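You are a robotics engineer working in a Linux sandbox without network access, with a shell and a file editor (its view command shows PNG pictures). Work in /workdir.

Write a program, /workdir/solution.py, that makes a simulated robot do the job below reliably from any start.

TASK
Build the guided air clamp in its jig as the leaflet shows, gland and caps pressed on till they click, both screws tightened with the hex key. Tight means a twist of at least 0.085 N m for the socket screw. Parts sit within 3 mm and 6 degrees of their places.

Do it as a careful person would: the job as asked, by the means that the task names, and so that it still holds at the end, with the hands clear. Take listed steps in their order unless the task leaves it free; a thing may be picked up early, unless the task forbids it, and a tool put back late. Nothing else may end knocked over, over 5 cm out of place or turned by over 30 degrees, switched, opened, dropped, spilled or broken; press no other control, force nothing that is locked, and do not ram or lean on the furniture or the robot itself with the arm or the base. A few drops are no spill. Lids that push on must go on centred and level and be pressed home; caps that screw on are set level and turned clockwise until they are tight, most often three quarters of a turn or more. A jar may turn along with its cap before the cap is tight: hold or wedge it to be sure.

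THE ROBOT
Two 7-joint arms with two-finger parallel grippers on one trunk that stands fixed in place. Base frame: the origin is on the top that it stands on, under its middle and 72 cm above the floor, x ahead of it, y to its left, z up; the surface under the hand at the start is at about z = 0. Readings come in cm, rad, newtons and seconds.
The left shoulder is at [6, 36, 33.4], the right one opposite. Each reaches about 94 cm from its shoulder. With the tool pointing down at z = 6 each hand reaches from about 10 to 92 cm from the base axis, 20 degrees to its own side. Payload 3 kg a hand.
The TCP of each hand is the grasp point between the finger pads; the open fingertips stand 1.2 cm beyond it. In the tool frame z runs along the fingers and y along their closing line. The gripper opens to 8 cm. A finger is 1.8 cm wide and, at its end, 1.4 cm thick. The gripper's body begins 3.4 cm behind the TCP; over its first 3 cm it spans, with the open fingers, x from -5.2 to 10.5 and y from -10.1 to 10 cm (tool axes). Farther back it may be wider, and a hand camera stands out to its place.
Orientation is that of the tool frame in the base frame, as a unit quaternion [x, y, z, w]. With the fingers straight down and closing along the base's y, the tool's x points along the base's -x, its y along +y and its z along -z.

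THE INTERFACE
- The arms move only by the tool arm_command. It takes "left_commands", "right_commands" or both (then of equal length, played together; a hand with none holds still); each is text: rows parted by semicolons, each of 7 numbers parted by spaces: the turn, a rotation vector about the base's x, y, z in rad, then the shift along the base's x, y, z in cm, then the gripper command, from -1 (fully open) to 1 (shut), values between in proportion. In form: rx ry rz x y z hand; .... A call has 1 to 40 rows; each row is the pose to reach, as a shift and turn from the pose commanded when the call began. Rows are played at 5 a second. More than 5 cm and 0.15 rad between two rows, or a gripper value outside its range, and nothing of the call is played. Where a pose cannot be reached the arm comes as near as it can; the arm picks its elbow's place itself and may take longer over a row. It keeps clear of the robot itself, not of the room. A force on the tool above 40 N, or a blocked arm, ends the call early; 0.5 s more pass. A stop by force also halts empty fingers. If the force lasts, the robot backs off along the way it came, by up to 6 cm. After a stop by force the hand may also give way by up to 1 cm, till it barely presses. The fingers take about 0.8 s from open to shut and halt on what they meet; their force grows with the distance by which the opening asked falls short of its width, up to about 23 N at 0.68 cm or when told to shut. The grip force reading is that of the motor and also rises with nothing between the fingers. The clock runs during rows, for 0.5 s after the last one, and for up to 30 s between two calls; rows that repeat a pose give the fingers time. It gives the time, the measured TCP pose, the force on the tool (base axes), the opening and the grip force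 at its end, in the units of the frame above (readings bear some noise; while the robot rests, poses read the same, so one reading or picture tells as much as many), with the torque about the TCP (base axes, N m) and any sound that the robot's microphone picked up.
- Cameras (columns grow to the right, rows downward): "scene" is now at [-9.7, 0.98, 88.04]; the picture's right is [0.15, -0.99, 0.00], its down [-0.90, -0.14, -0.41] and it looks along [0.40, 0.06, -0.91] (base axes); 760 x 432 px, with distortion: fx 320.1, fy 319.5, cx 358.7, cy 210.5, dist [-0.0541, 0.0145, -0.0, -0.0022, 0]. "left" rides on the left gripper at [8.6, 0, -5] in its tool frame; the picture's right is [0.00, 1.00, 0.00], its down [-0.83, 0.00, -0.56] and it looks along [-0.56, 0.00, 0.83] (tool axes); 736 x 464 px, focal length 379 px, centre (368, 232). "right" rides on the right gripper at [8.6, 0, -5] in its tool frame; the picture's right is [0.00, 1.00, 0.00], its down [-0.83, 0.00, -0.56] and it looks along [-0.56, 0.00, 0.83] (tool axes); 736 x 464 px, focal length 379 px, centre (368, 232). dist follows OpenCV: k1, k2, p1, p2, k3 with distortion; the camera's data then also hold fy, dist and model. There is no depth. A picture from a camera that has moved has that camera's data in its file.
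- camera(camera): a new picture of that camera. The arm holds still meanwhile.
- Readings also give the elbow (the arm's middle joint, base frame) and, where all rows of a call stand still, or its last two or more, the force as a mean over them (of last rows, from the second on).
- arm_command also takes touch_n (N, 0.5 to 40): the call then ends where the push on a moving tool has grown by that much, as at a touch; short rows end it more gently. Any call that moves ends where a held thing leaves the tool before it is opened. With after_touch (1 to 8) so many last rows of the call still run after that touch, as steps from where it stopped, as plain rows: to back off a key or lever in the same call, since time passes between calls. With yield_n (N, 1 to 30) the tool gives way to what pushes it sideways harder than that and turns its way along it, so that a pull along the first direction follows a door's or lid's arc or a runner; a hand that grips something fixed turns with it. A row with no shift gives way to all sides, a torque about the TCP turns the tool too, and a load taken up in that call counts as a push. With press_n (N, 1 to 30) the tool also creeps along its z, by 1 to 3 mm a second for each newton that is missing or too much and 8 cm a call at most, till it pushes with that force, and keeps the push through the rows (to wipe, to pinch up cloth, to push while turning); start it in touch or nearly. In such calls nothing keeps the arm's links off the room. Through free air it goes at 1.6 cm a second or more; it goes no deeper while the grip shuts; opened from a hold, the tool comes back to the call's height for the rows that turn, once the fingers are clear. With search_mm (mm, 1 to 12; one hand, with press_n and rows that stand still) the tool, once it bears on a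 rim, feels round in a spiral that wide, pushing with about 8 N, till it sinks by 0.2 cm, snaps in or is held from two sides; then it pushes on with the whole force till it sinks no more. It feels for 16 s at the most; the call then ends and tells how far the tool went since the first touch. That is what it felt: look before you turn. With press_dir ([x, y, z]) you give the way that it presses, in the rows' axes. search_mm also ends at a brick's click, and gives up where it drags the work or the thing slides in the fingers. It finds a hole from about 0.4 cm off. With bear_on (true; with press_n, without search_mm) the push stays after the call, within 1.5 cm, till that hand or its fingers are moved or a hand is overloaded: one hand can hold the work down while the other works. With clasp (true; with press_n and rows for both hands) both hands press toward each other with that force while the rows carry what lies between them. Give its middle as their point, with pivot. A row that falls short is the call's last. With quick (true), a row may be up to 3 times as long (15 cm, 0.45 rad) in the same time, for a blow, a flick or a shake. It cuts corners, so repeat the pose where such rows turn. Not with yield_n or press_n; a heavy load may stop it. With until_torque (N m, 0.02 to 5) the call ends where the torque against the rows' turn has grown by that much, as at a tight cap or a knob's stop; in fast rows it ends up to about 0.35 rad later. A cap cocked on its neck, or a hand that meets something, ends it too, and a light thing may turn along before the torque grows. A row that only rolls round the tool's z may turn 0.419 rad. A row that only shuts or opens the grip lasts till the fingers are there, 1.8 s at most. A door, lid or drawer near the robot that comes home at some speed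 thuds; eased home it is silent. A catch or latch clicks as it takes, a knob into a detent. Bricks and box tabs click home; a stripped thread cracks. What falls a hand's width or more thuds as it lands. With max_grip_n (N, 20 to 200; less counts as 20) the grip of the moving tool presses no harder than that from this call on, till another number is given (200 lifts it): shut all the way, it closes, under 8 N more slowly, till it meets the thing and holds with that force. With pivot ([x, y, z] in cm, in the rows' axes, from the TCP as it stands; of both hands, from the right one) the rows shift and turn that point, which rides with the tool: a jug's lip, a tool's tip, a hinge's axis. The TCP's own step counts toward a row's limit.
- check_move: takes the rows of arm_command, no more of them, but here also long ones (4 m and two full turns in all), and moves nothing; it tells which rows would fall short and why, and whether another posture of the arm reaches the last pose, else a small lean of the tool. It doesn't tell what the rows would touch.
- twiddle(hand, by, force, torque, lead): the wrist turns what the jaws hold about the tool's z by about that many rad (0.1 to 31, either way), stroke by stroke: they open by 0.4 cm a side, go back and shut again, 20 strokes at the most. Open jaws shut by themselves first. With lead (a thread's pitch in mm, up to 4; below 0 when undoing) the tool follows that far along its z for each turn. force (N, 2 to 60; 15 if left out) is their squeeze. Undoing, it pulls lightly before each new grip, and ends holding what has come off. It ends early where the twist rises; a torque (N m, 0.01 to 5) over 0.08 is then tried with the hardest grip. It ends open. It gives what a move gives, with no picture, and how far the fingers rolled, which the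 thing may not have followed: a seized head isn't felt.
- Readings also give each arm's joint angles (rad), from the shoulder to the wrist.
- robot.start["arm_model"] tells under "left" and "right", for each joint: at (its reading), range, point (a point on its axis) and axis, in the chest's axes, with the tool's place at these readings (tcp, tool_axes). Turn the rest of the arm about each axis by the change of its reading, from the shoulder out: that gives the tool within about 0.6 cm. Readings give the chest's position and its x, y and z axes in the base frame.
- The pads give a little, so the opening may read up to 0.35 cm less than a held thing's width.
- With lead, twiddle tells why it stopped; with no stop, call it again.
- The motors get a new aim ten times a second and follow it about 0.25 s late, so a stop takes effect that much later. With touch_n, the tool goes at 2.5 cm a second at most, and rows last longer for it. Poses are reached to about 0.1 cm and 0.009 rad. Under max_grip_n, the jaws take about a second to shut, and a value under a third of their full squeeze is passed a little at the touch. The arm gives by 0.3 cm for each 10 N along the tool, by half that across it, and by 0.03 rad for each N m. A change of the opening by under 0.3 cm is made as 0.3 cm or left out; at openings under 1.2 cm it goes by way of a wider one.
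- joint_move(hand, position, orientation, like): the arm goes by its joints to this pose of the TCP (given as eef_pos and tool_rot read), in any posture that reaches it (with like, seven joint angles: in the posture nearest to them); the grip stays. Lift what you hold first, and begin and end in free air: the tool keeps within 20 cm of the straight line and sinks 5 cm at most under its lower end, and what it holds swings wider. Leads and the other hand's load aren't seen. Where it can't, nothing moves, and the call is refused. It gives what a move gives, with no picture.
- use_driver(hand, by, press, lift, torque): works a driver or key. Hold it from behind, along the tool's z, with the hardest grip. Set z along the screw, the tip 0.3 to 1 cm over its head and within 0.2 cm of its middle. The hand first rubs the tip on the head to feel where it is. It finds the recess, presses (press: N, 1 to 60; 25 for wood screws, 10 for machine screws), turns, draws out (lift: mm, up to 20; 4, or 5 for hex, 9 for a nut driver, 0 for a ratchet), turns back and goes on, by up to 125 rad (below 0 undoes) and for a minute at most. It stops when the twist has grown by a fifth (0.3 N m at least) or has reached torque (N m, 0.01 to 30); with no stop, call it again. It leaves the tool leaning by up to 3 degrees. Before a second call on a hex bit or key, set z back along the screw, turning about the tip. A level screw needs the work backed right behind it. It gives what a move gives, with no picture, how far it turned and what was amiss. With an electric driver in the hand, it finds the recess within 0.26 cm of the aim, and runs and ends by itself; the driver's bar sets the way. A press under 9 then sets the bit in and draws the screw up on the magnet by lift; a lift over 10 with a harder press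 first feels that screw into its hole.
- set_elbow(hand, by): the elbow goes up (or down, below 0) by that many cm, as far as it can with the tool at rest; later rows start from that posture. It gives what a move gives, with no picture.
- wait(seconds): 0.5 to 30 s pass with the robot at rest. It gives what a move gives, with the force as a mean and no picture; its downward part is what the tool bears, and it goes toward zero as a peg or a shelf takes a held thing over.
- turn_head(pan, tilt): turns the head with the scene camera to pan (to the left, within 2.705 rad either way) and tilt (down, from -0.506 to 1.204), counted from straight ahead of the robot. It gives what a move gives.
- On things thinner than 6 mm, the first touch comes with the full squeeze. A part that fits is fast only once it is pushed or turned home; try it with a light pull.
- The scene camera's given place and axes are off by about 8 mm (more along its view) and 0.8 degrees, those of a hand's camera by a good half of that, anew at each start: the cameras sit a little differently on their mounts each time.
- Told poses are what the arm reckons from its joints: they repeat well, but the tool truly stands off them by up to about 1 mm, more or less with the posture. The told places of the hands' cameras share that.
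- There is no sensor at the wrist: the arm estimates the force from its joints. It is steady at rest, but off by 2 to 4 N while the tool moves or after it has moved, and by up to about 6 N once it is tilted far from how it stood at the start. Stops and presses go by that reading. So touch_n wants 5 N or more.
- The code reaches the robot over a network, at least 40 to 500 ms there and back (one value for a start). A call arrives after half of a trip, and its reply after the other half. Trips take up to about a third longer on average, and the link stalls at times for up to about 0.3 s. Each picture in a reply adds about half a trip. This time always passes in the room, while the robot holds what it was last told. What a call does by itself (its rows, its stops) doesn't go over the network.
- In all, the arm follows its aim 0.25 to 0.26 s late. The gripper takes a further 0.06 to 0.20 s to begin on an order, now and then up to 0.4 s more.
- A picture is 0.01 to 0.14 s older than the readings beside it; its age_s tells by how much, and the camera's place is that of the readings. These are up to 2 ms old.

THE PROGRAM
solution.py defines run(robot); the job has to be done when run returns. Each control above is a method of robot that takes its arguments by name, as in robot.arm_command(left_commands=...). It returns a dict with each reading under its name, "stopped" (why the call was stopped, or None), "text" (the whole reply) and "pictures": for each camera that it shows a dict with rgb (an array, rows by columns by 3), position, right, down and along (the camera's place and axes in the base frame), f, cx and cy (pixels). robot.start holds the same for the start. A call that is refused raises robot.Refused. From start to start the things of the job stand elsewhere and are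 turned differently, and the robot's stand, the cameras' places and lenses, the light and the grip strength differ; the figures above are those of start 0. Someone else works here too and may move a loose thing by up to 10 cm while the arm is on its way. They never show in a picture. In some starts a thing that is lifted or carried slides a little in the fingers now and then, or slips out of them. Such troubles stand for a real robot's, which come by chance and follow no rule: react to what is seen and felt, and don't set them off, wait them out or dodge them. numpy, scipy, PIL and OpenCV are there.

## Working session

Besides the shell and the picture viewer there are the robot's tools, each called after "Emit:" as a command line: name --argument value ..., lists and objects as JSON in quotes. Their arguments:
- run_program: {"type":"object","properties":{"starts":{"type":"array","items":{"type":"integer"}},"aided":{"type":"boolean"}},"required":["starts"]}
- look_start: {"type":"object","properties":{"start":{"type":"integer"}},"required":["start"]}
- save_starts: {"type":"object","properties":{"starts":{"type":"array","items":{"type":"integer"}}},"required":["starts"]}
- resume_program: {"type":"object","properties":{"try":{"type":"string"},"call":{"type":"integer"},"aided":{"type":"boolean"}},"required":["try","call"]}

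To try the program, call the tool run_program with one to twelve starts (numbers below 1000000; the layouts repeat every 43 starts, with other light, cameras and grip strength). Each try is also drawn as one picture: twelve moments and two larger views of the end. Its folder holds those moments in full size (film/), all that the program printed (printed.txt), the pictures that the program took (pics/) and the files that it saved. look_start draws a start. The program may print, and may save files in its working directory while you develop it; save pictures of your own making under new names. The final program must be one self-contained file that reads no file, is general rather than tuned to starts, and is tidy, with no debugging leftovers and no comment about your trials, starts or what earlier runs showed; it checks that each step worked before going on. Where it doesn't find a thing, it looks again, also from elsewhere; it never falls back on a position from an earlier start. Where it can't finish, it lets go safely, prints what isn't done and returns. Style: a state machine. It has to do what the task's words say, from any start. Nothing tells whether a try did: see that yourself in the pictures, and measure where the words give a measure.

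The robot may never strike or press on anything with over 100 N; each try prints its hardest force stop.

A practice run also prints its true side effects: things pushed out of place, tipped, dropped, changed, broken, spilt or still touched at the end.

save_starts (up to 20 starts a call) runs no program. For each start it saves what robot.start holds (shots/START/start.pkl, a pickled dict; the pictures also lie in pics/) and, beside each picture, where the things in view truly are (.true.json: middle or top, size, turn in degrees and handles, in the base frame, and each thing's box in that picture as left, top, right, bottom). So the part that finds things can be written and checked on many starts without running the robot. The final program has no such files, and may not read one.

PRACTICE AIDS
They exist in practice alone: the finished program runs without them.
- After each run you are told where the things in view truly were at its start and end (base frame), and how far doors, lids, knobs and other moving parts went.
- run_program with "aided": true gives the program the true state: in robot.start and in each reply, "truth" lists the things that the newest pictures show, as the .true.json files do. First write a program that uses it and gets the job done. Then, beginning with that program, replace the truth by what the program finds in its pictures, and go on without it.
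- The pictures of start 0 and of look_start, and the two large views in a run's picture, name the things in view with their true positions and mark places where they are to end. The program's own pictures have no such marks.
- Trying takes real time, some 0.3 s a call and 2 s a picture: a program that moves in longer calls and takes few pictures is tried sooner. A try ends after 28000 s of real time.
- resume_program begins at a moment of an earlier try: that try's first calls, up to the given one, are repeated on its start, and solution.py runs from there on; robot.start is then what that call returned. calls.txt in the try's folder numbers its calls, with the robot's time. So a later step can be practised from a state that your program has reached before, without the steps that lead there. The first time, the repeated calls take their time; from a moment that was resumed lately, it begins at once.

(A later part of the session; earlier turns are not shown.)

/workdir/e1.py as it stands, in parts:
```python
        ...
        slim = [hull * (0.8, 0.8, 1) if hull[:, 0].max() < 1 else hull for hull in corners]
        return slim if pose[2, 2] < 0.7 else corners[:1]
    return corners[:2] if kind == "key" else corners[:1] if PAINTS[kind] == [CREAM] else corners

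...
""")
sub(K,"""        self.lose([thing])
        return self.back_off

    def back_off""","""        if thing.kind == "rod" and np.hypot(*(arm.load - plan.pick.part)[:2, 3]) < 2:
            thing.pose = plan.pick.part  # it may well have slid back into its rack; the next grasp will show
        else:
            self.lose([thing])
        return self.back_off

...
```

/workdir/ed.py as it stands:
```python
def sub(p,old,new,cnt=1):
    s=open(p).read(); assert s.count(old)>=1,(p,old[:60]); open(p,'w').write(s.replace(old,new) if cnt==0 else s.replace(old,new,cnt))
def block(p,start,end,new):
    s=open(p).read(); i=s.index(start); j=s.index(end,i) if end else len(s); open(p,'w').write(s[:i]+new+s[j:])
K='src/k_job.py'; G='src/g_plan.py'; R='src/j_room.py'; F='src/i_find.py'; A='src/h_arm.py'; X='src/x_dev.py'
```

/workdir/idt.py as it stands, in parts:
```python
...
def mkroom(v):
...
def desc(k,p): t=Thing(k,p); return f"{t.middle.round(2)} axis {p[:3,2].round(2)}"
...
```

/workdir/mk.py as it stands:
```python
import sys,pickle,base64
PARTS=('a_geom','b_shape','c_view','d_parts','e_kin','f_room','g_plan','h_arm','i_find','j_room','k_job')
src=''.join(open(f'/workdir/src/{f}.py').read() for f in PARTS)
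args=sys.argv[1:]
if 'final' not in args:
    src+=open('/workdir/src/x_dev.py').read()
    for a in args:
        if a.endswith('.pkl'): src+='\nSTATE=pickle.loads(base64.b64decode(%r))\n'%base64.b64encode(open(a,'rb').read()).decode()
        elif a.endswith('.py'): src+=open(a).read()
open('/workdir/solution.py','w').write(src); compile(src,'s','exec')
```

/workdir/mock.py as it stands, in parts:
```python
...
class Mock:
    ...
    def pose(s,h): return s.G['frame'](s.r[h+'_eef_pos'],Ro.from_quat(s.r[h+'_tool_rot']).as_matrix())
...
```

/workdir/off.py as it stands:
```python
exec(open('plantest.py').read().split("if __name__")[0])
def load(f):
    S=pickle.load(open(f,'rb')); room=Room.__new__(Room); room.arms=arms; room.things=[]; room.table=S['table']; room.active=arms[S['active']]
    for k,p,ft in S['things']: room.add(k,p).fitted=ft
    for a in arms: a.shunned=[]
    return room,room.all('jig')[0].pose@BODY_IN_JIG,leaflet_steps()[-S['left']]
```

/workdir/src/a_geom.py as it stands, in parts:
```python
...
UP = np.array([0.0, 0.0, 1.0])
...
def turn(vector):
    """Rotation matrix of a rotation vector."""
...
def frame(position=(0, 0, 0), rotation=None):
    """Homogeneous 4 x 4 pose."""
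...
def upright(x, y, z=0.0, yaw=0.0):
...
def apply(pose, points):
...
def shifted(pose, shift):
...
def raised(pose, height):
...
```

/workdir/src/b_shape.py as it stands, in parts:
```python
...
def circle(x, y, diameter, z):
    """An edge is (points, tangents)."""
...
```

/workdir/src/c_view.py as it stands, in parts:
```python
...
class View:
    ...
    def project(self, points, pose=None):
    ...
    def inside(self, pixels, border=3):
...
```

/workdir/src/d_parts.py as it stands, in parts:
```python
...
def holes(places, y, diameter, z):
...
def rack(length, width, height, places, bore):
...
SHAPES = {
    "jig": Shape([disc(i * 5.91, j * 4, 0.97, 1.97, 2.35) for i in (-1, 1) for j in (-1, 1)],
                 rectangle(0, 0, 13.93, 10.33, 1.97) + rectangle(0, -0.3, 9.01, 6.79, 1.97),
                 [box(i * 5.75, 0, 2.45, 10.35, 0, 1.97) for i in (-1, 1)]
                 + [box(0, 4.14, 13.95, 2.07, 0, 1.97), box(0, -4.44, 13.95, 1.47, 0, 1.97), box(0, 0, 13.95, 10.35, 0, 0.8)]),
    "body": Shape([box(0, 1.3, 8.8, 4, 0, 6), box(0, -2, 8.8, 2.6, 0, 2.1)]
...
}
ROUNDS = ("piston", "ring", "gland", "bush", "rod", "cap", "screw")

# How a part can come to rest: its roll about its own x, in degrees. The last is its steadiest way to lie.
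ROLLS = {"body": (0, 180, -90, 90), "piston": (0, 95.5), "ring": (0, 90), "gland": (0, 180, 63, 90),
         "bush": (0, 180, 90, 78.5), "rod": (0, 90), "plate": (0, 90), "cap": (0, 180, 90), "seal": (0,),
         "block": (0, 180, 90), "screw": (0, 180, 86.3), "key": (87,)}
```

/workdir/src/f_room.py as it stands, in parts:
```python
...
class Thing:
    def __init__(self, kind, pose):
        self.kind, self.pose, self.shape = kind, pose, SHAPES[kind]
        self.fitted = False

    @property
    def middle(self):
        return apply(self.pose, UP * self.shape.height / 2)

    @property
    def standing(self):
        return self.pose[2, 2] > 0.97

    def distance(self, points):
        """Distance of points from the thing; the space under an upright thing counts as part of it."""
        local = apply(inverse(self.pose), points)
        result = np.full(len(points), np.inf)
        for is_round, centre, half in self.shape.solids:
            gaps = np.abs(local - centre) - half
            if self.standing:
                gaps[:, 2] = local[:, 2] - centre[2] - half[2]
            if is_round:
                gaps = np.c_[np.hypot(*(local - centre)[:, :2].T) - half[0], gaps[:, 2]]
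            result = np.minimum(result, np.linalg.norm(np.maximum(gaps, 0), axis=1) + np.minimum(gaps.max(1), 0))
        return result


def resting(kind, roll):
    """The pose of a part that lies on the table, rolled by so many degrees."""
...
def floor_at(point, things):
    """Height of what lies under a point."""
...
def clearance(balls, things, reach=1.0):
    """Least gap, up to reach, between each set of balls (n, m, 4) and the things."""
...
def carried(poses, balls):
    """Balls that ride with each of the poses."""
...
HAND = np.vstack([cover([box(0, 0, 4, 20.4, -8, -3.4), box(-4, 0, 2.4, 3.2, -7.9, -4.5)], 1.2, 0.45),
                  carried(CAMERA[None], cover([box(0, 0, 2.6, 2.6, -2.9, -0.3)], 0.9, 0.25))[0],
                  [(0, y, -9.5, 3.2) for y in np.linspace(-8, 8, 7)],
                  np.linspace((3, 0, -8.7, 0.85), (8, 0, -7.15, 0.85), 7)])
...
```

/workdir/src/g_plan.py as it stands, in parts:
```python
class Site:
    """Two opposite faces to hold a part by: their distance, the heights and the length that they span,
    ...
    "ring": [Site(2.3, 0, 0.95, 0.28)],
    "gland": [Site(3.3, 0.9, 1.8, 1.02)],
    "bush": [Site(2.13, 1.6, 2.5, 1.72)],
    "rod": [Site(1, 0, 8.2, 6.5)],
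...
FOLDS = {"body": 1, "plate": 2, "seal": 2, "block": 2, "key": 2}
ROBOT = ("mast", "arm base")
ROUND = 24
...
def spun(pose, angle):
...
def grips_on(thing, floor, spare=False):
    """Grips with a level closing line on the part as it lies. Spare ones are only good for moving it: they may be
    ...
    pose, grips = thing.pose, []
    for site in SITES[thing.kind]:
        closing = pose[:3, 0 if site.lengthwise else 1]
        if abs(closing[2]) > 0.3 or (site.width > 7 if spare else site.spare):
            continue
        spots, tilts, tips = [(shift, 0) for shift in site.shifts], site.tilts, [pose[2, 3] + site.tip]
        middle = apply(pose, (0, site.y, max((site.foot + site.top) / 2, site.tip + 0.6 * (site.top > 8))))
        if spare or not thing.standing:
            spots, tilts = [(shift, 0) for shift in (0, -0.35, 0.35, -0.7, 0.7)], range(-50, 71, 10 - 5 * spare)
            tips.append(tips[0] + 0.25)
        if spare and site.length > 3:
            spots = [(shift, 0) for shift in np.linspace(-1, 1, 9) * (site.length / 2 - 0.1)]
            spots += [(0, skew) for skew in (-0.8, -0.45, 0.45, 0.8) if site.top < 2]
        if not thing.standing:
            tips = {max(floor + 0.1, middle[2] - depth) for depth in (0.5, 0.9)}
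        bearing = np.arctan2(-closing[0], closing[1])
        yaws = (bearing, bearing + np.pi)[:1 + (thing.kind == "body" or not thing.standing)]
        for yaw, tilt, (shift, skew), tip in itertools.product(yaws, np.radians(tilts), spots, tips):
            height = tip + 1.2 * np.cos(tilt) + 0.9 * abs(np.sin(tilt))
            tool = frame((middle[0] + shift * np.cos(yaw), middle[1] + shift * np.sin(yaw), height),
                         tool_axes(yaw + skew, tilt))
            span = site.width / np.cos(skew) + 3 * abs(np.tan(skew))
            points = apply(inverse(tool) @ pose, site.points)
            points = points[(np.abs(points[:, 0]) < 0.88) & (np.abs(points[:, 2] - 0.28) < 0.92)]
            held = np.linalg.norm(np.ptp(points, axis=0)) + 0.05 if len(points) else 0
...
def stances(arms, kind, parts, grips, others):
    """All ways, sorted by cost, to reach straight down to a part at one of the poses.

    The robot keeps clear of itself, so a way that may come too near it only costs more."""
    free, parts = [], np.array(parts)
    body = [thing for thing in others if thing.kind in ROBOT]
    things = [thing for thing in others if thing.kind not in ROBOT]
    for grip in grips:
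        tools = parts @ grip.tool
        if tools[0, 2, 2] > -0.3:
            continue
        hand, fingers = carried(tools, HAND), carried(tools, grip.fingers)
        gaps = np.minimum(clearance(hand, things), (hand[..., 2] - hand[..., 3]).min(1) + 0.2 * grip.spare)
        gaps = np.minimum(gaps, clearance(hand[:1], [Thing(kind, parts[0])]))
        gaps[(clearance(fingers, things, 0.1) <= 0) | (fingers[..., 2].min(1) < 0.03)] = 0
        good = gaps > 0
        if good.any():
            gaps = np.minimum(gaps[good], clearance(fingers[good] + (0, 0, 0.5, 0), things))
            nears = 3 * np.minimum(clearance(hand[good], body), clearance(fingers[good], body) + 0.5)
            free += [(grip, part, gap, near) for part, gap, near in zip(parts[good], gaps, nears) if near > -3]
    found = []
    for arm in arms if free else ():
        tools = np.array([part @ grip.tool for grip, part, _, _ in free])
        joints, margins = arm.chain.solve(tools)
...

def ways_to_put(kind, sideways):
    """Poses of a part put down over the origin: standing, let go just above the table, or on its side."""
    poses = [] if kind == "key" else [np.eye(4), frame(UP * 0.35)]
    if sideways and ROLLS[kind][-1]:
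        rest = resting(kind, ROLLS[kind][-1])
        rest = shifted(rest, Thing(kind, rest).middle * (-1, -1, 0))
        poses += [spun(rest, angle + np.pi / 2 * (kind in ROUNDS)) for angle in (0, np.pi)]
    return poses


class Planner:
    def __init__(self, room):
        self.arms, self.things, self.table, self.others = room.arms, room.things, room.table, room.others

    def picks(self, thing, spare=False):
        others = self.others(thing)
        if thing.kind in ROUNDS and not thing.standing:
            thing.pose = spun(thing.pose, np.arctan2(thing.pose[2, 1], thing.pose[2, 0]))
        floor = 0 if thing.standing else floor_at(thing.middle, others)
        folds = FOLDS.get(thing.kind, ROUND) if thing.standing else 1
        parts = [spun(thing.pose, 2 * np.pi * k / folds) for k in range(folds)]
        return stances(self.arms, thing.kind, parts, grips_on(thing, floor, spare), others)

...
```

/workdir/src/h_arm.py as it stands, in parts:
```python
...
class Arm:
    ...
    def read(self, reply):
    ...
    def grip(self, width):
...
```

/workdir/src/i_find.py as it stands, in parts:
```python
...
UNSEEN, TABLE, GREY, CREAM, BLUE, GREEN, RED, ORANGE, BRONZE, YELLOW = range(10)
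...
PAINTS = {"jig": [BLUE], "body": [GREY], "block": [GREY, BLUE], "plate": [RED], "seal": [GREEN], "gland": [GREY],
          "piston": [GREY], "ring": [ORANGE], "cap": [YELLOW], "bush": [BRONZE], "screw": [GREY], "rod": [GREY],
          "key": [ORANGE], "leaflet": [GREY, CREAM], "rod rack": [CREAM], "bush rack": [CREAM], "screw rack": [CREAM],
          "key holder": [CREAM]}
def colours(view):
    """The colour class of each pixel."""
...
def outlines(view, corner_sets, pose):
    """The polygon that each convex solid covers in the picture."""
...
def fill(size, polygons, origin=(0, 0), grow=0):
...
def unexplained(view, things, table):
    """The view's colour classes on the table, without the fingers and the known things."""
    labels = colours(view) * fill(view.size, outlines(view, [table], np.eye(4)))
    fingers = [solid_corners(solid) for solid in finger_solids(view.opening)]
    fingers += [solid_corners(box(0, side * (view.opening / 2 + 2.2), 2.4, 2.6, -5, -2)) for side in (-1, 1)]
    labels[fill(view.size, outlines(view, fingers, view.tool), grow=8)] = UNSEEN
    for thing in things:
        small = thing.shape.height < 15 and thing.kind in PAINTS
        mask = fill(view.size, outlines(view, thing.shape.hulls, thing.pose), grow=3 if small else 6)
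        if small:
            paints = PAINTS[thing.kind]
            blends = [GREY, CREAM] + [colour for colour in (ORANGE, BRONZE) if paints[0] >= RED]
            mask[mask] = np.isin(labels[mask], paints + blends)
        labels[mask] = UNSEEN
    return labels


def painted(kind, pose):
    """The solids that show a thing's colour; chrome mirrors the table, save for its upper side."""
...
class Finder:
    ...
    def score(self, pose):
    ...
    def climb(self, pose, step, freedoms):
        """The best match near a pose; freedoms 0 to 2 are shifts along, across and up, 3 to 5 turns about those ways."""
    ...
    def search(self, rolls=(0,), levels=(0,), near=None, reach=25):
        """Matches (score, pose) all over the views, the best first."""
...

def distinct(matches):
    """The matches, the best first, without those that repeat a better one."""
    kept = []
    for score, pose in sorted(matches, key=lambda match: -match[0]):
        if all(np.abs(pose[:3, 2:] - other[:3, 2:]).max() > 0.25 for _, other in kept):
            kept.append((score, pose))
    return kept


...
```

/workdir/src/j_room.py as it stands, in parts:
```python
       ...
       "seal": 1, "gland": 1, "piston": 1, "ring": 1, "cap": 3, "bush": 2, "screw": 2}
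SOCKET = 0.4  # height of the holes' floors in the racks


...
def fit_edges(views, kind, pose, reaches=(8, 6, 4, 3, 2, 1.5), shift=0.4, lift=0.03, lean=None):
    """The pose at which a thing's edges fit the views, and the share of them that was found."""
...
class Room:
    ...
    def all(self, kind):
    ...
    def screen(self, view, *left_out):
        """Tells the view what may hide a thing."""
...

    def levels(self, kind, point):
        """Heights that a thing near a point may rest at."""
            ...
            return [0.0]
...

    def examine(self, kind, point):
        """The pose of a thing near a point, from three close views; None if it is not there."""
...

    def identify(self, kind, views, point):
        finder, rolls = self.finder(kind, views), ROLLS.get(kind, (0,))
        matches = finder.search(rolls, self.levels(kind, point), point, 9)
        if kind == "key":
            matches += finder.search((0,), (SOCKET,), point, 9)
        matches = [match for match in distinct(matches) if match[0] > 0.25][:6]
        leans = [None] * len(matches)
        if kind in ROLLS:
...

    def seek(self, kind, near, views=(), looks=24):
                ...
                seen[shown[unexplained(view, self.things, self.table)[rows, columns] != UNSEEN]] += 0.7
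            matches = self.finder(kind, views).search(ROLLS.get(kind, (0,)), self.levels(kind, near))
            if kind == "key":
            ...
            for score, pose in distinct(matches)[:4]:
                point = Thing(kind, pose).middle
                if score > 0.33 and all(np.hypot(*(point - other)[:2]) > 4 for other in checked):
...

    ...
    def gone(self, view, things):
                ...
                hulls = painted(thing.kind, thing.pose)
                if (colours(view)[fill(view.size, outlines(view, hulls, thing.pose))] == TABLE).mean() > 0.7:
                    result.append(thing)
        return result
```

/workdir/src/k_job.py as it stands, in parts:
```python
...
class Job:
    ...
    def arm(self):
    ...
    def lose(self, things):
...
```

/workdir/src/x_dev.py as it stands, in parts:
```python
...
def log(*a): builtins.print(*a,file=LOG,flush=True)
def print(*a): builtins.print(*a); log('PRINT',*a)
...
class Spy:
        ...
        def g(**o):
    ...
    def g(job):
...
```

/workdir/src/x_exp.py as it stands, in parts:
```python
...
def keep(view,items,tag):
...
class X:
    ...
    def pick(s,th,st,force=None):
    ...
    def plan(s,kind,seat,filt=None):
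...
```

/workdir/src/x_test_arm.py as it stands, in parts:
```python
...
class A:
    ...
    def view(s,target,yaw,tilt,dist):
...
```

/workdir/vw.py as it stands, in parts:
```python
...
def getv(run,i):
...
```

View /workdir/v/a.png

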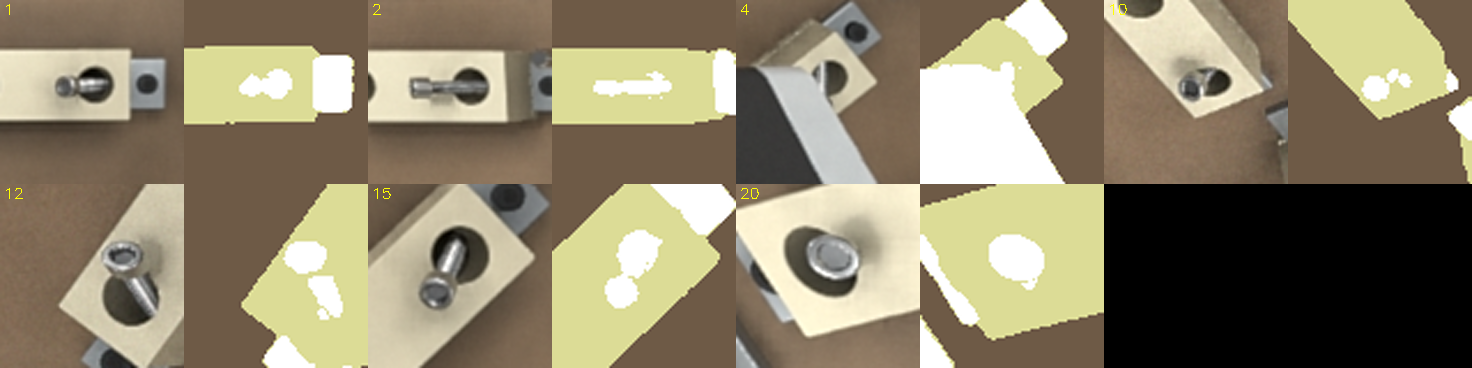

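```bash
cd /workdir && cat > t5.py <<'E'
import sys
exec(open('off.py').read())
T=lambda s:round(np.degrees(np.arctan2(s.tool[2,0],-s.tool[2,2])))
for f in sys.argv[1:]:
    room,B,step=load('runs/'+f); P=Planner(room); th=[t for t in room.all(step.kind) if not t.fitted][0]
    pk=P.picks(th,True); print(th.kind,th.pose[:3,2:].T,'grips',sorted({round(np.degrees(np.arcsin((th.pose@g.tool)[2,0]))) for g in grips_on(th,0,True)}),'picks',sorted({T(p) for p in pk}))
    for rest in ways_to_put(th.kind,True):
        parts=[upright(22,-30,0,yaw)@rest for yaw in np.arange(12)*np.pi/6]
        G=list({p.grip for p in pk}); oth=[t for t in room.things if t.kind in ROBOT]
        S=stances(arms,th.kind,[shifted(p,(20,0,0)) for p in parts],G,oth); print('  rest z',rest[2,:3].round(1),'place tilts',sorted({T(s) for s in S}))
        if S and rest[2,2]<.9:
            th2=Thing(th.kind,S[0].part); room.things.append(th2); keep=room.things[:]; room.things[:]=[t for t in keep if t.kind in ROBOT or t is th2]
            pk2=P.picks(th2,True); print('     repick',sorted({T(p) for p in pk2}),'nonspare',sorted({T(p) for p in P.picks(th2)}))
            for r2 in ways_to_put(th.kind,False):
                S2=stances(arms,th.kind,[upright(42,-30,0,yaw)@r2 for yaw in np.arange(12)*np.pi/6],list({p.grip for p in pk2}),oth); print('     upright tilts',sorted({T(s) for s in S2}))
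            room.things[:]=keep[:-1]
E
python t5.py 044_start11/s0215.pkl 044_start12/s0490.pkl 044_start30/s0299.pkl 044_start30/s0684.pkl
```

```text
gland [[ 0.     0.    -1.   ]
 [50.87  41.776  1.819]] grips [-50, -45, -40, -35, -30, -25, -20, -15, -10, -5, 0, 5, 10, 15, 20, 25, 30, 35, 40, 45, 50, 55, 60, 65, 70] picks [-30, -25, -20, -15, -10, -5, 0, 5, 10, 15, 20, 25, 30, 35, 40, 45, 50]
  rest z [0. 0. 1.] place tilts []
  rest z [0. 0. 1.] place tilts []
  rest z [1. 0. 0.] place tilts []
  rest z [-1. -0.  0.] place tilts []
cap [[  0.      0.     -1.   ]
 [ 29.502 -17.193   1.481]] grips [-50, -45, -40, -35, -30, -25, -20, -15, -10, -5, 0, 5, 10, 15, 20, 25, 30, 35, 40, 45, 50, 55, 60, 65, 70] picks [-30, -25, -20, -15, -10, -5, 0, 5, 10, 15, 20, 25, 30, 35, 40, 45]
  rest z [0. 0. 1.] place tilts []
  rest z [0. 0. 1.] place tilts []
  rest z [1. 0. 0.] place tilts []
  rest z [-1. -0.  0.] place tilts []
bush [[  0.     -0.     -1.   ]
 [ 37.197 -11.201   2.482]] grips [-50, -45, -40, -35, -30, -25, -20, -15, -10, -5, 0, 5, 10, 15, 20, 25, 30, 35, 40, 45, 50, 55, 60, 65, 70] picks []
  rest z [0. 0. 1.] place tilts []
  rest z [0. 0. 1.] place tilts []
  rest z [1.  0.  0.2] place tilts []
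  rest z [-1.  -0.   0.2] place tilts []
block [[ -0.85   -0.526  -0.01 ]
 [ 26.879 -26.944   1.205]] grips [-30, -25, -20, -15, -10, -5, 0, 5, 10, 15, 20, 25, 30] picks [-30, -25, -20, -15, -10, -5, 0, 5, 10, 15, 20, 25, 30]
  rest z [0. 0. 1.] place tilts []
  rest z [0. 0. 1.] place tilts []
  rest z [0. 1. 0.] place tilts [-31, -26, -21, -16, -11, -6, -1, 4, 9, 11, 14, 16, 21, 26, 31]
     repick [-30, -25, -20, -15, -10, -5, 0, 5, 10, 15, 20, 25, 30] nonspare [-20, -10, 0, 10, 20]
     upright tilts []
     upright tilts []
  rest z [ 0. -1.  0.] place tilts []
```

```bash
cd /workdir && cat > e3.py <<'E'
exec(open('ed.py').read())
sub('src/f_room.py','''    def distance(self, points):''','''    @property
    def plumb(self):
        """Whether it stands, be it on its head."""
        return abs(self.pose[2, 2]) > 0.97

    def distance(self, points):''')
sub(G,'"gland": [Site(3.3, 0.9, 1.8, 1.02)],','"gland": [Site(3.3, 0.9, 1.8, 1.02), Site(2.4, 0, 0.9, 0.1, spare=True)],')
sub(G,'"bush": [Site(2.13, 1.6, 2.5, 1.72)],','"bush": [Site(2.13, 1.6, 2.5, 1.72), Site(1.48, 0, 1.6, 0.1, spare=True)],')
sub(G,"spots, tilts = [(shift, 0) for shift in (0, -0.35, 0.35, -0.7, 0.7)], range(-50, 71, 10 - 5 * spare)",
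"spots, tilts = [(0.35 * k, 0) for k in range(-3, 4)], range(-50, 71, 10 - 5 * spare)")
sub(G,"for depth in (0.5, 0.9)}","for depth in (0.9, 0.5, 0.1)[:2 + spare]}")
sub(G,'[:1 + (thing.kind == "body" or not thing.standing)]','[:1 + (thing.kind == "body" or not thing.plumb)]')
sub(G,"""        if tools[0, 2, 2] > -0.3:
            continue
        hand, fingers = carried(tools, HAND), carried(tools, grip.fingers)
        gaps = np.minimum(clearance(hand, things), (hand[..., 2] - hand[..., 3]).min(1) + 0.2 * grip.spare)
        gaps = np.minimum(gaps, clearance(hand[:1], [Thing(kind, parts[0])]))
        gaps[(clearance(fingers, things, 0.1) <= 0) | (fingers[..., 2].min(1) < 0.03)] = 0
""","""        over_table = (apply(tools[0], HAND[:, :3])[:, 2] - HAND[:, 3]).min() + 0.2 * grip.spare
        if tools[0, 2, 2] > -0.3 or over_table < 0 or apply(tools[0], grip.fingers[:, :3])[:, 2].min() < 0.03:
            continue
        hand, fingers = carried(tools, HAND), carried(tools, grip.fingers)
        gaps = np.minimum(clearance(hand, things), min(over_table, clearance(hand[:1], [Thing(kind, parts[0])])[0]))
        gaps[clearance(fingers, things, 0.1) <= 0] = 0
""")
block(G,'def ways_to_put','class Planner:','''def ways_to_put(kind, sideways):
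    """Poses of a part put down over the origin, standing or on its side, on the table or let go just above it."""
    poses = [] if kind == "key" else [np.eye(4), frame(UP * 0.35)]
    if sideways and ROLLS[kind][-1]:
        rest = resting(kind, ROLLS[kind][-1])
        rest = shifted(rest, Thing(kind, rest).middle * (-1, -1, 0))
        poses += [raised(spun(rest, angle + np.pi / 2 * (kind in ROUNDS)), height)
                  for height in (0, 0.7) for angle in (0, np.pi)]
    return poses + [frame(UP * 0.7)] * (kind != "key")


''')
sub(G,"""        floor = 0 if thing.standing else floor_at(thing.middle, others)
        folds = FOLDS.get(thing.kind, ROUND) if thing.standing else 1
""","""        floor = 0 if thing.standing else floor_at(thing.middle, others)
        folds = FOLDS.get(thing.kind, ROUND if thing.standing else 8) if thing.plumb else 1
""")
# finding
sub(F,"""        return slim if pose[2, 2] < 0.7 else corners[:1]
""","""        return slim if pose[2, 2] < 0.7 else corners[:1] if kind == "piston" else corners[1:]
""")
sub(F,"""            mask[mask] = np.isin(labels[mask], paints + blends)
""","""            mask[mask] = np.isin(labels[mask], paints + blends)
            if paints == [CREAM]:
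                top = fill(view.size, outlines(view, [thing.shape.corners[0][1::2]], thing.pose))
                bores = fill(view.size, outlines(view, [rim for rim, _ in thing.shape.marks], thing.pose), grow=2)
                mask &= ~top | bores | (labels != GREY)
""")
sub(F,'''def distinct(matches):''','''def in_holes(kind, things):
    """Poses of a part that stands or leans in one of the racks' holes."""
    girth = min(2 * half[0] for _, centre, half in SHAPES[kind].solids if centre[2] < half[2] + 0.1)
    for thing in (thing for thing in things if PAINTS.get(thing.kind) == [CREAM]):
        for rim, _ in thing.shape.marks:
            (x, y, top), play = rim.mean(0), np.ptp(rim[:, 0]) - girth
            lean = 1.2 * np.arctan2(play, top - SOCKET) * (play > 0.3)
            for yaw in np.arange(0, 2 * np.pi, np.pi / 8 if lean or kind == "key" else 7) if play > 0 else ():
                yield thing.pose @ upright(x, y, SOCKET, yaw) @ frame(np.array([0, 0.8, 0.3]) * lean, turn([lean, 0, 0]))


def distinct(matches):''')
sub(R,"SOCKET = 0.4  # height of the holes' floors in the racks\n","")
sub('src/d_parts.py','ROUNDS = (',"SOCKET = 0.4  # height of the holes' floors in the racks\nROUNDS = (")
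block(R,'    def levels(self, kind, point):','    def examine(self','''    def matches(self, finder, point, reach=np.inf):
        """Matches for a thing that may lie any way on the table or on a thing near a point, or stand in a rack."""
        if finder.kind not in ROLLS:
            return distinct(finder.search(near=point, reach=reach))
        near = [thing for thing in self.things if thing.standing and thing.shape.height < 10
                and np.hypot(*(thing.middle - point)[:2]) < thing.shape.radius + 20]
        tops = {round(thing.pose[2, 3] + centre[2] + half[2], 1) for thing in near
                for _, centre, half in thing.shape.solids if half[0] > 1.1}
        held = [(finder.score(pose), pose) for pose in in_holes(finder.kind, self.things)
                if np.hypot(*(pose[:3, 3] - point)[:2]) < reach]
        return distinct(finder.search(ROLLS[finder.kind], sorted(tops | {0.0}), point, reach) + held)

''')
block(R,'    def identify(self, kind, views, point):','        leans = [None]','''    def identify(self, kind, views, point):
        finder = self.finder(kind, views)
        matches = [match for match in self.matches(finder, point, 12) if match[0] > 0.25][:10]
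''')
block(R,"            matches = self.finder(kind, views).search(ROLLS.get","                point = Thing(kind","            for score, pose in self.matches(self.finder(kind, views), near)[:4]:\n")
sub(K,"""        if thing.kind == "rod" and np.hypot(*(arm.load - plan.pick.part)[:2, 3]) < 2:
            thing.pose = plan.pick.part  # it may well have slid back into its rack; the next grasp will show
        else:
            self.lose([thing])
""","""        self.lose([thing])
""")
sub(R,"""                if (colours(view)[fill(view.size, outlines(view, hulls, thing.pose))] == TABLE).mean() > 0.7:
""","""                labels = colours(view)[fill(view.size, outlines(view, hulls, thing.pose))]
                if np.count_nonzero(labels == TABLE) > 0.7 * labels.size:
""")
E
python e3.py; python t3.py 044_start11/s0215.pkl 044_start12/s0490.pkl 044_start30/s0299.pkl 044_start30/s0684.pkl
cat > idall.py <<'E'
# replay all identify calls of runs from their logged views
exec(open('idt.py').read().split("if __name__=='__main__':\n    run,kind")[0])
import re
INV={'body':'cylinder body','piston':'piston','ring':'bumper ring','gland':'rod gland','bush':'guide bush','rod':'guide rod','plate':'push plate','cap':'lock cap','seal':'seal plate','block':'port block','screw':'socket screw','key':'tee handle hex key'}
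def one(run,kind,ids,point):
    V=[getv(run,i) for i in ids]; room=mkroom(V[-1]); t0=time.time(); p=room.identify(kind,V,np.array(point,float))
    T=[t for v in V for t in v.d['truth'] if t['name']==INV[kind]]
    if p is None: return f'{run} {kind} {ids} NONE',1
    m=Thing(kind,p).middle; tilt=np.degrees(np.arccos(p[2,2].clip(-1,1)))
    if not T: return f'{run} {kind} {ids} {m.round(1)} {tilt:.0f} no truth',0
    t=min(T,key=lambda t:np.linalg.norm(t['centre']-m)); e=np.linalg.norm(t['centre']-m); dt=abs(tilt-t['tilt'])
    if kind in('ring','seal','plate'): dt=min(dt,abs(180-t['tilt']-tilt))
    return f"{run} {kind} {ids} {m.round(1)} {tilt:.0f} true {t['centre']} {t['tilt']} {time.time()-t0:.0f}s",e>.3 or dt>4
if __name__=='__main__':
  n=0
  for pat in sys.argv[1:]:
    for d in sorted(glob.glob(f'runs/{pat}*')):
        for l in open(d+'/log.txt'):
            m=re.match(r'\s+SEEK (\w+) .*array\(\[(.*?)\]\).* v(\d+)$',l.strip('\n'))
            if m and m[1] in INV:
                k=int(m[3]); s,bad=one(d[5:],m[1],[k-2,k-1,k],eval(m[2])); n+=1
                if bad or 'no truth' in s: print(s,flush=True)
  print(n,'cases')
E
OMP_NUM_THREADS=1 python idall.py 044 042_start44 042_start39
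```

```text
044_start11/s0215.pkl gland 6 ['left c6.6 tilt 55>-35 z0.00 [50. 43.]', 'left c7.6 tilt -20>70 z1.00 seat']
044_start12/s0490.pkl cap 9 ['left c6.1 tilt -30>60 z0.00 [20. -3.]', 'right c3.3 tilt 20>-70 z1.00 seat']
044_start30/s0299.pkl bush 32 ['NONE picks 2102']
044_start30/s0684.pkl block 5 ['left c2.5 tilt -15>-16 z0.00 [ 17. -15.]', 'left c15.9 tilt -20>70 z1.00 [ 16. -14.]', 'left c1.4 tilt 50>50 z1.00 seat']
044_start1 key [190, 191, 192] [ 43.9 -27.1   7.4] 0 no truth
044_start11 seal [167, 168, 169] [43.4 19.7  0.8] 4 true [43.3, 19.6, 1.0] 171 0s
044_start11 key [209, 210, 211] [ 43.8 -22.3   7.5] 0 no truth
044_start11 key [220, 221, 222] [ 44.  -22.1   7.5] 2 no truth
044_start12 key [153, 154, 155] [18.7 -5.   0.7] 86 no truth
044_start12 key [162, 163, 164] [ 59.1 -19.4   0.6] 86 no truth
044_start5 screw [240, 241, 242] [29.8 -2.8  3.9] 0 true [30.1, -2.8, 4.2] 3 1s
042_start44 key [93, 94, 95] NONE
042_start39 key [101, 102, 103] [ 45.4 -32.    0.7] 84 no truth
75 cases
```

```bash
cd /workdir && cat > e4.py <<'E'
exec(open('ed.py').read())
block(G,'def ways_to_put','class Planner:','''def ways_to_put(kind, sideways):
    """Poses of a part put down over the origin, standing or on its side, on the table or let go just above it."""
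    poses = [frame(UP * height) for height in (0, 0.35, 0.7) if kind != "key"]
    for roll in (roll for roll in ROLLS[kind][::-1] if sideways and 0 < roll < 180):
        rest = resting(kind, roll)
        rest = shifted(rest, Thing(kind, rest).middle * (-1, -1, 0))
        poses += [raised(spun(rest, angle + np.pi / 2 * (kind in ROUNDS)), height)
                  for height in (0, 0.7) for angle in (0, np.pi)]
    return poses


''')
sub('src/d_parts.py',"The last is its steadiest way to lie.","The steadiest way to lie comes last.")
E
python e4.py; python t3.py 044_start30/s0299.pkl 044_start30/s0684.pkl; cat > t6.py <<'E'
exec(open('idt.py').read().split("if __name__=='__main__':\n    run,kind")[0])
def go(run,kind,ids,ref,near,ex=None):
    V=[getv(run,i) for i in ids]; room=mkroom(getv(run,ref)); t0=time.time()
    M=room.matches(room.finder(kind,V),np.array(near,float))[:4]
    print(run,kind,ids[:3],round(time.time()-t0),*[f'\n    {s:.2f} {desc(kind,p)}' for s,p in M])
    if ex:
        p=room.identify(kind,[getv(run,i) for i in ex],np.array(near,float)); print('   ->',p is not None and desc(kind,p))
for r in [range(1,21)]:
    V=[getv('042_start9',i) for i in r]
room=mkroom(getv('042_start9',21)); mounts={v.side:v.d['mount'] for v in [getv('042_start9',26),getv('042_start9',27)]}
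for v in V: v.pose=v.told@mounts[v.side]
t0=time.time(); print(*[f'\n    {s:.2f} {desc("screw",p)}' for s,p in room.matches(room.finder('screw',V),np.array([34,10,1.]))[:4]],time.time()-t0)
for ids in ((10,12,15),(1,2,20),(12,15,20)):
    p=room.identify('screw',[V[i-1] for i in ids],np.array([45,20,2.])); print('   ->',p is not None and desc('screw',p))
go('044_start5','rod',[85],85,(40.8,11.6,5)); go('044_start5','rod',[86],85,(40.8,11.6,5),[85,86,87])
E
python t6.py; grep -n "v5[0-9]\|slipped" runs/042_start24/log.txt | tail -4 | cut -c1-120
```

```text
044_start30/s0299.pkl bush 8 ['left c10.4 tilt -40>50 z0.00 [25. 13.]', 'left c2.9 tilt 30>-60 z1.00 seat']
044_start30/s0684.pkl block 5 ['left c2.5 tilt -15>-16 z0.00 [ 17. -15.]', 'left c15.9 tilt -20>70 z1.00 [ 16. -14.]', 'left c1.4 tilt 50>50 z1.00 seat']

    0.90 [45.14 19.91  2.09] axis [ 0.   -0.59  0.81] 
    0.77 [44.85 18.01  2.52] axis [0.49 0.87 0.06] 
    0.76 [44.96 17.86  2.52] axis [0.38 0.92 0.06] 
    0.75 [45.07 17.73  2.52] axis [0.3  0.95 0.06] 4.388412952423096
   -> [45.2  20.05  2.09] axis [ 0.01 -0.59  0.81]
   -> [45.23 20.1   2.08] axis [ 0.01 -0.6   0.8 ]
   -> [45.23 20.06  2.08] axis [ 0.01 -0.59  0.8 ]
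044_start5 rod [85] 0 
    0.30 [40.83 11.33  5.2 ] axis [0. 0. 1.] 
    0.16 [43.97 13.32  0.5 ] axis [-0.72  0.7   0.  ] 
    0.15 [44.02 13.28  0.5 ] axis [ 0.71 -0.71  0.  ] 
    0.15 [43.05 14.55  0.5 ] axis [-0.86  0.5   0.  ]
044_start5 rod [86] 0 
    0.41 [40.94 11.68  5.2 ] axis [0. 0. 1.] 
    0.26 [32.51 11.23  0.5 ] axis [-0.99 -0.17  0.  ] 
    0.22 [33.8  11.49  0.5 ] axis [0.99 0.13 0.  ] 
    0.22 [34.91 11.54  0.5 ] axis [0.98 0.22 0.  ]
   -> False
133:      sight v50 [ 0.08 -0.01  0.  ] [ 0. -0.  0.] 0.62/112
134:      sight v50 [ 0.08 -0.01  0.  ] [ 0. -0. -0.] 0.61/112
138:PRINT The rod slipped out of the fingers.
```

```bash
cd /workdir && cat > t7.py <<'E'
exec(open('idt.py').read().split("if __name__=='__main__':\n    run,kind")[0])
c=SHAPES['rod'].hulls; top=circle(0,0,.68,10.4)[0]; sh=circle(0,0,1,8.2)[0]
OPT={'thin':[c[1]],'discs':[top,sh],'thin+sh':[c[1],sh],'thin+sh.5':[c[1],np.vstack([sh,sh-UP*.6])],'all':c}
_p=painted
cases=[('044_start5',[85,86,87],(40.8,11.6,0)),('042_start24',[51,52,53],(44,25.5,.4)),('042_start24',[54,55,56],(44,25.5,.4)),('044_start1',[23,24,25],(44,25.5,.4)),('044_start12',[43,44,45],(44,19.5,.4)),('044_start30',[33,34,35],(44,19.5,.4)),('044_start11',[33,34,35],(44,24.5,.4))]
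for paints in ([GREY],[GREY,CREAM]):
  PAINTS['rod']=paints
  for run,ids,p in cases:
    V=[getv(run,i) for i in ids]; room=mkroom(V[-1]); room.things=[t for t in room.things if t.kind!='rod' or np.hypot(*(t.middle-p)[:2])>1]; pose=upright(*p); out=[]
    f=room.finder('rod',V)
    for k,h in OPT.items():
        painted=lambda kind,pose:h
        out.append(f'{k} {f.climb(pose,.2,(0,1))[0]:.2f}')
    painted=_p
    for v in V: room.screen(v,Thing('rod',pose))
    print(paints,run,*out,'share %.2f'%fit_edges(V,'rod',pose,(5,4,3,2,1.5),.2)[1],[int(v.inside(v.project(pose[:3,3]+UP*9))) for v in V])
E
python t7.py
```

```text
[2] 044_start5 thin 0.32 discs 0.48 thin+sh 0.45 thin+sh.5 0.41 all 0.18 share 0.82 [1, 1, 1]
[2] 042_start24 thin 0.54 discs 0.56 thin+sh 0.62 thin+sh.5 0.63 all 0.58 share 0.77 [1, 1, 1]
[2] 042_start24 thin 0.41 discs 0.49 thin+sh 0.46 thin+sh.5 0.44 all 0.42 share 0.64 [1, 1, 1]
[2] 044_start1 thin 0.00 discs 0.00 thin+sh 0.00 thin+sh.5 0.00 all 0.00 share 0.88 [1, 0, 0]
[2] 044_start12 thin 0.00 discs 0.00 thin+sh 0.00 thin+sh.5 0.00 all 0.00 share 0.67 [0, 0, 0]
[2] 044_start30 thin 0.37 discs 0.47 thin+sh 0.36 thin+sh.5 0.32 all 0.07 share 0.78 [1, 1, 0]
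[2] 044_start11 thin 0.42 discs 0.49 thin+sh 0.43 thin+sh.5 0.39 all 0.30 share 0.78 [1, 1, 1]
[2, 3] 044_start5 thin 0.45 discs 0.59 thin+sh 0.60 thin+sh.5 0.61 all 0.29 share 0.82 [1, 1, 1]
[2, 3] 042_start24 thin 0.60 discs 0.63 thin+sh 0.68 thin+sh.5 0.69 all 0.64 share 0.77 [1, 1, 1]
[2, 3] 042_start24 thin 0.47 discs 0.57 thin+sh 0.57 thin+sh.5 0.55 all 0.54 share 0.64 [1, 1, 1]
[2, 3] 044_start1 thin 0.00 discs 0.00 thin+sh 0.00 thin+sh.5 0.00 all 0.00 share 0.88 [1, 0, 0]
[2, 3] 044_start12 thin 0.00 discs 0.09 thin+sh 0.04 thin+sh.5 0.33 all 0.16 share 0.67 [0, 0, 0]
[2, 3] 044_start30 thin 0.43 discs 0.63 thin+sh 0.51 thin+sh.5 0.51 all 0.15 share 0.78 [1, 1, 0]
[2, 3] 044_start11 thin 0.46 discs 0.53 thin+sh 0.49 thin+sh.5 0.47 all 0.45 share 0.78 [1, 1, 1]
```

```bash
cd /workdir && cat > e5.py <<'E'
exec(open('ed.py').read())
block(F,'def painted(kind, pose):','def painted_middle','''def painted(kind, pose):
    """The solids that show a thing's colour; chrome mirrors the table, save for what faces up."""
    hulls = SHAPES[kind].hulls
    if kind in ("piston", "rod") and pose[2, 2] < 0.7:
        return [hull * (0.8, 0.8, 1) if hull[:, 0].max() < 1 else hull for hull in hulls]
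    if kind == "rod":
        return [hull[:16] for hull in hulls]
    return hulls[:2] if kind == "key" else hulls[:1] if kind == "piston" or PAINTS[kind] == [CREAM] else hulls


''')
E
python e5.py; python t6.py | tail -6; python mk.py
```

```text
044_start5 rod [86] 0 
    0.54 [40.92 11.73  5.2 ] axis [0. 0. 1.] 
    0.26 [32.51 11.23  0.5 ] axis [-0.99 -0.17  0.  ] 
    0.22 [33.8  11.49  0.5 ] axis [0.99 0.13 0.  ] 
    0.22 [34.91 11.54  0.5 ] axis [0.98 0.22 0.  ]
   -> [40.85 11.7   5.19] axis [ 0. -0.  1.]
```

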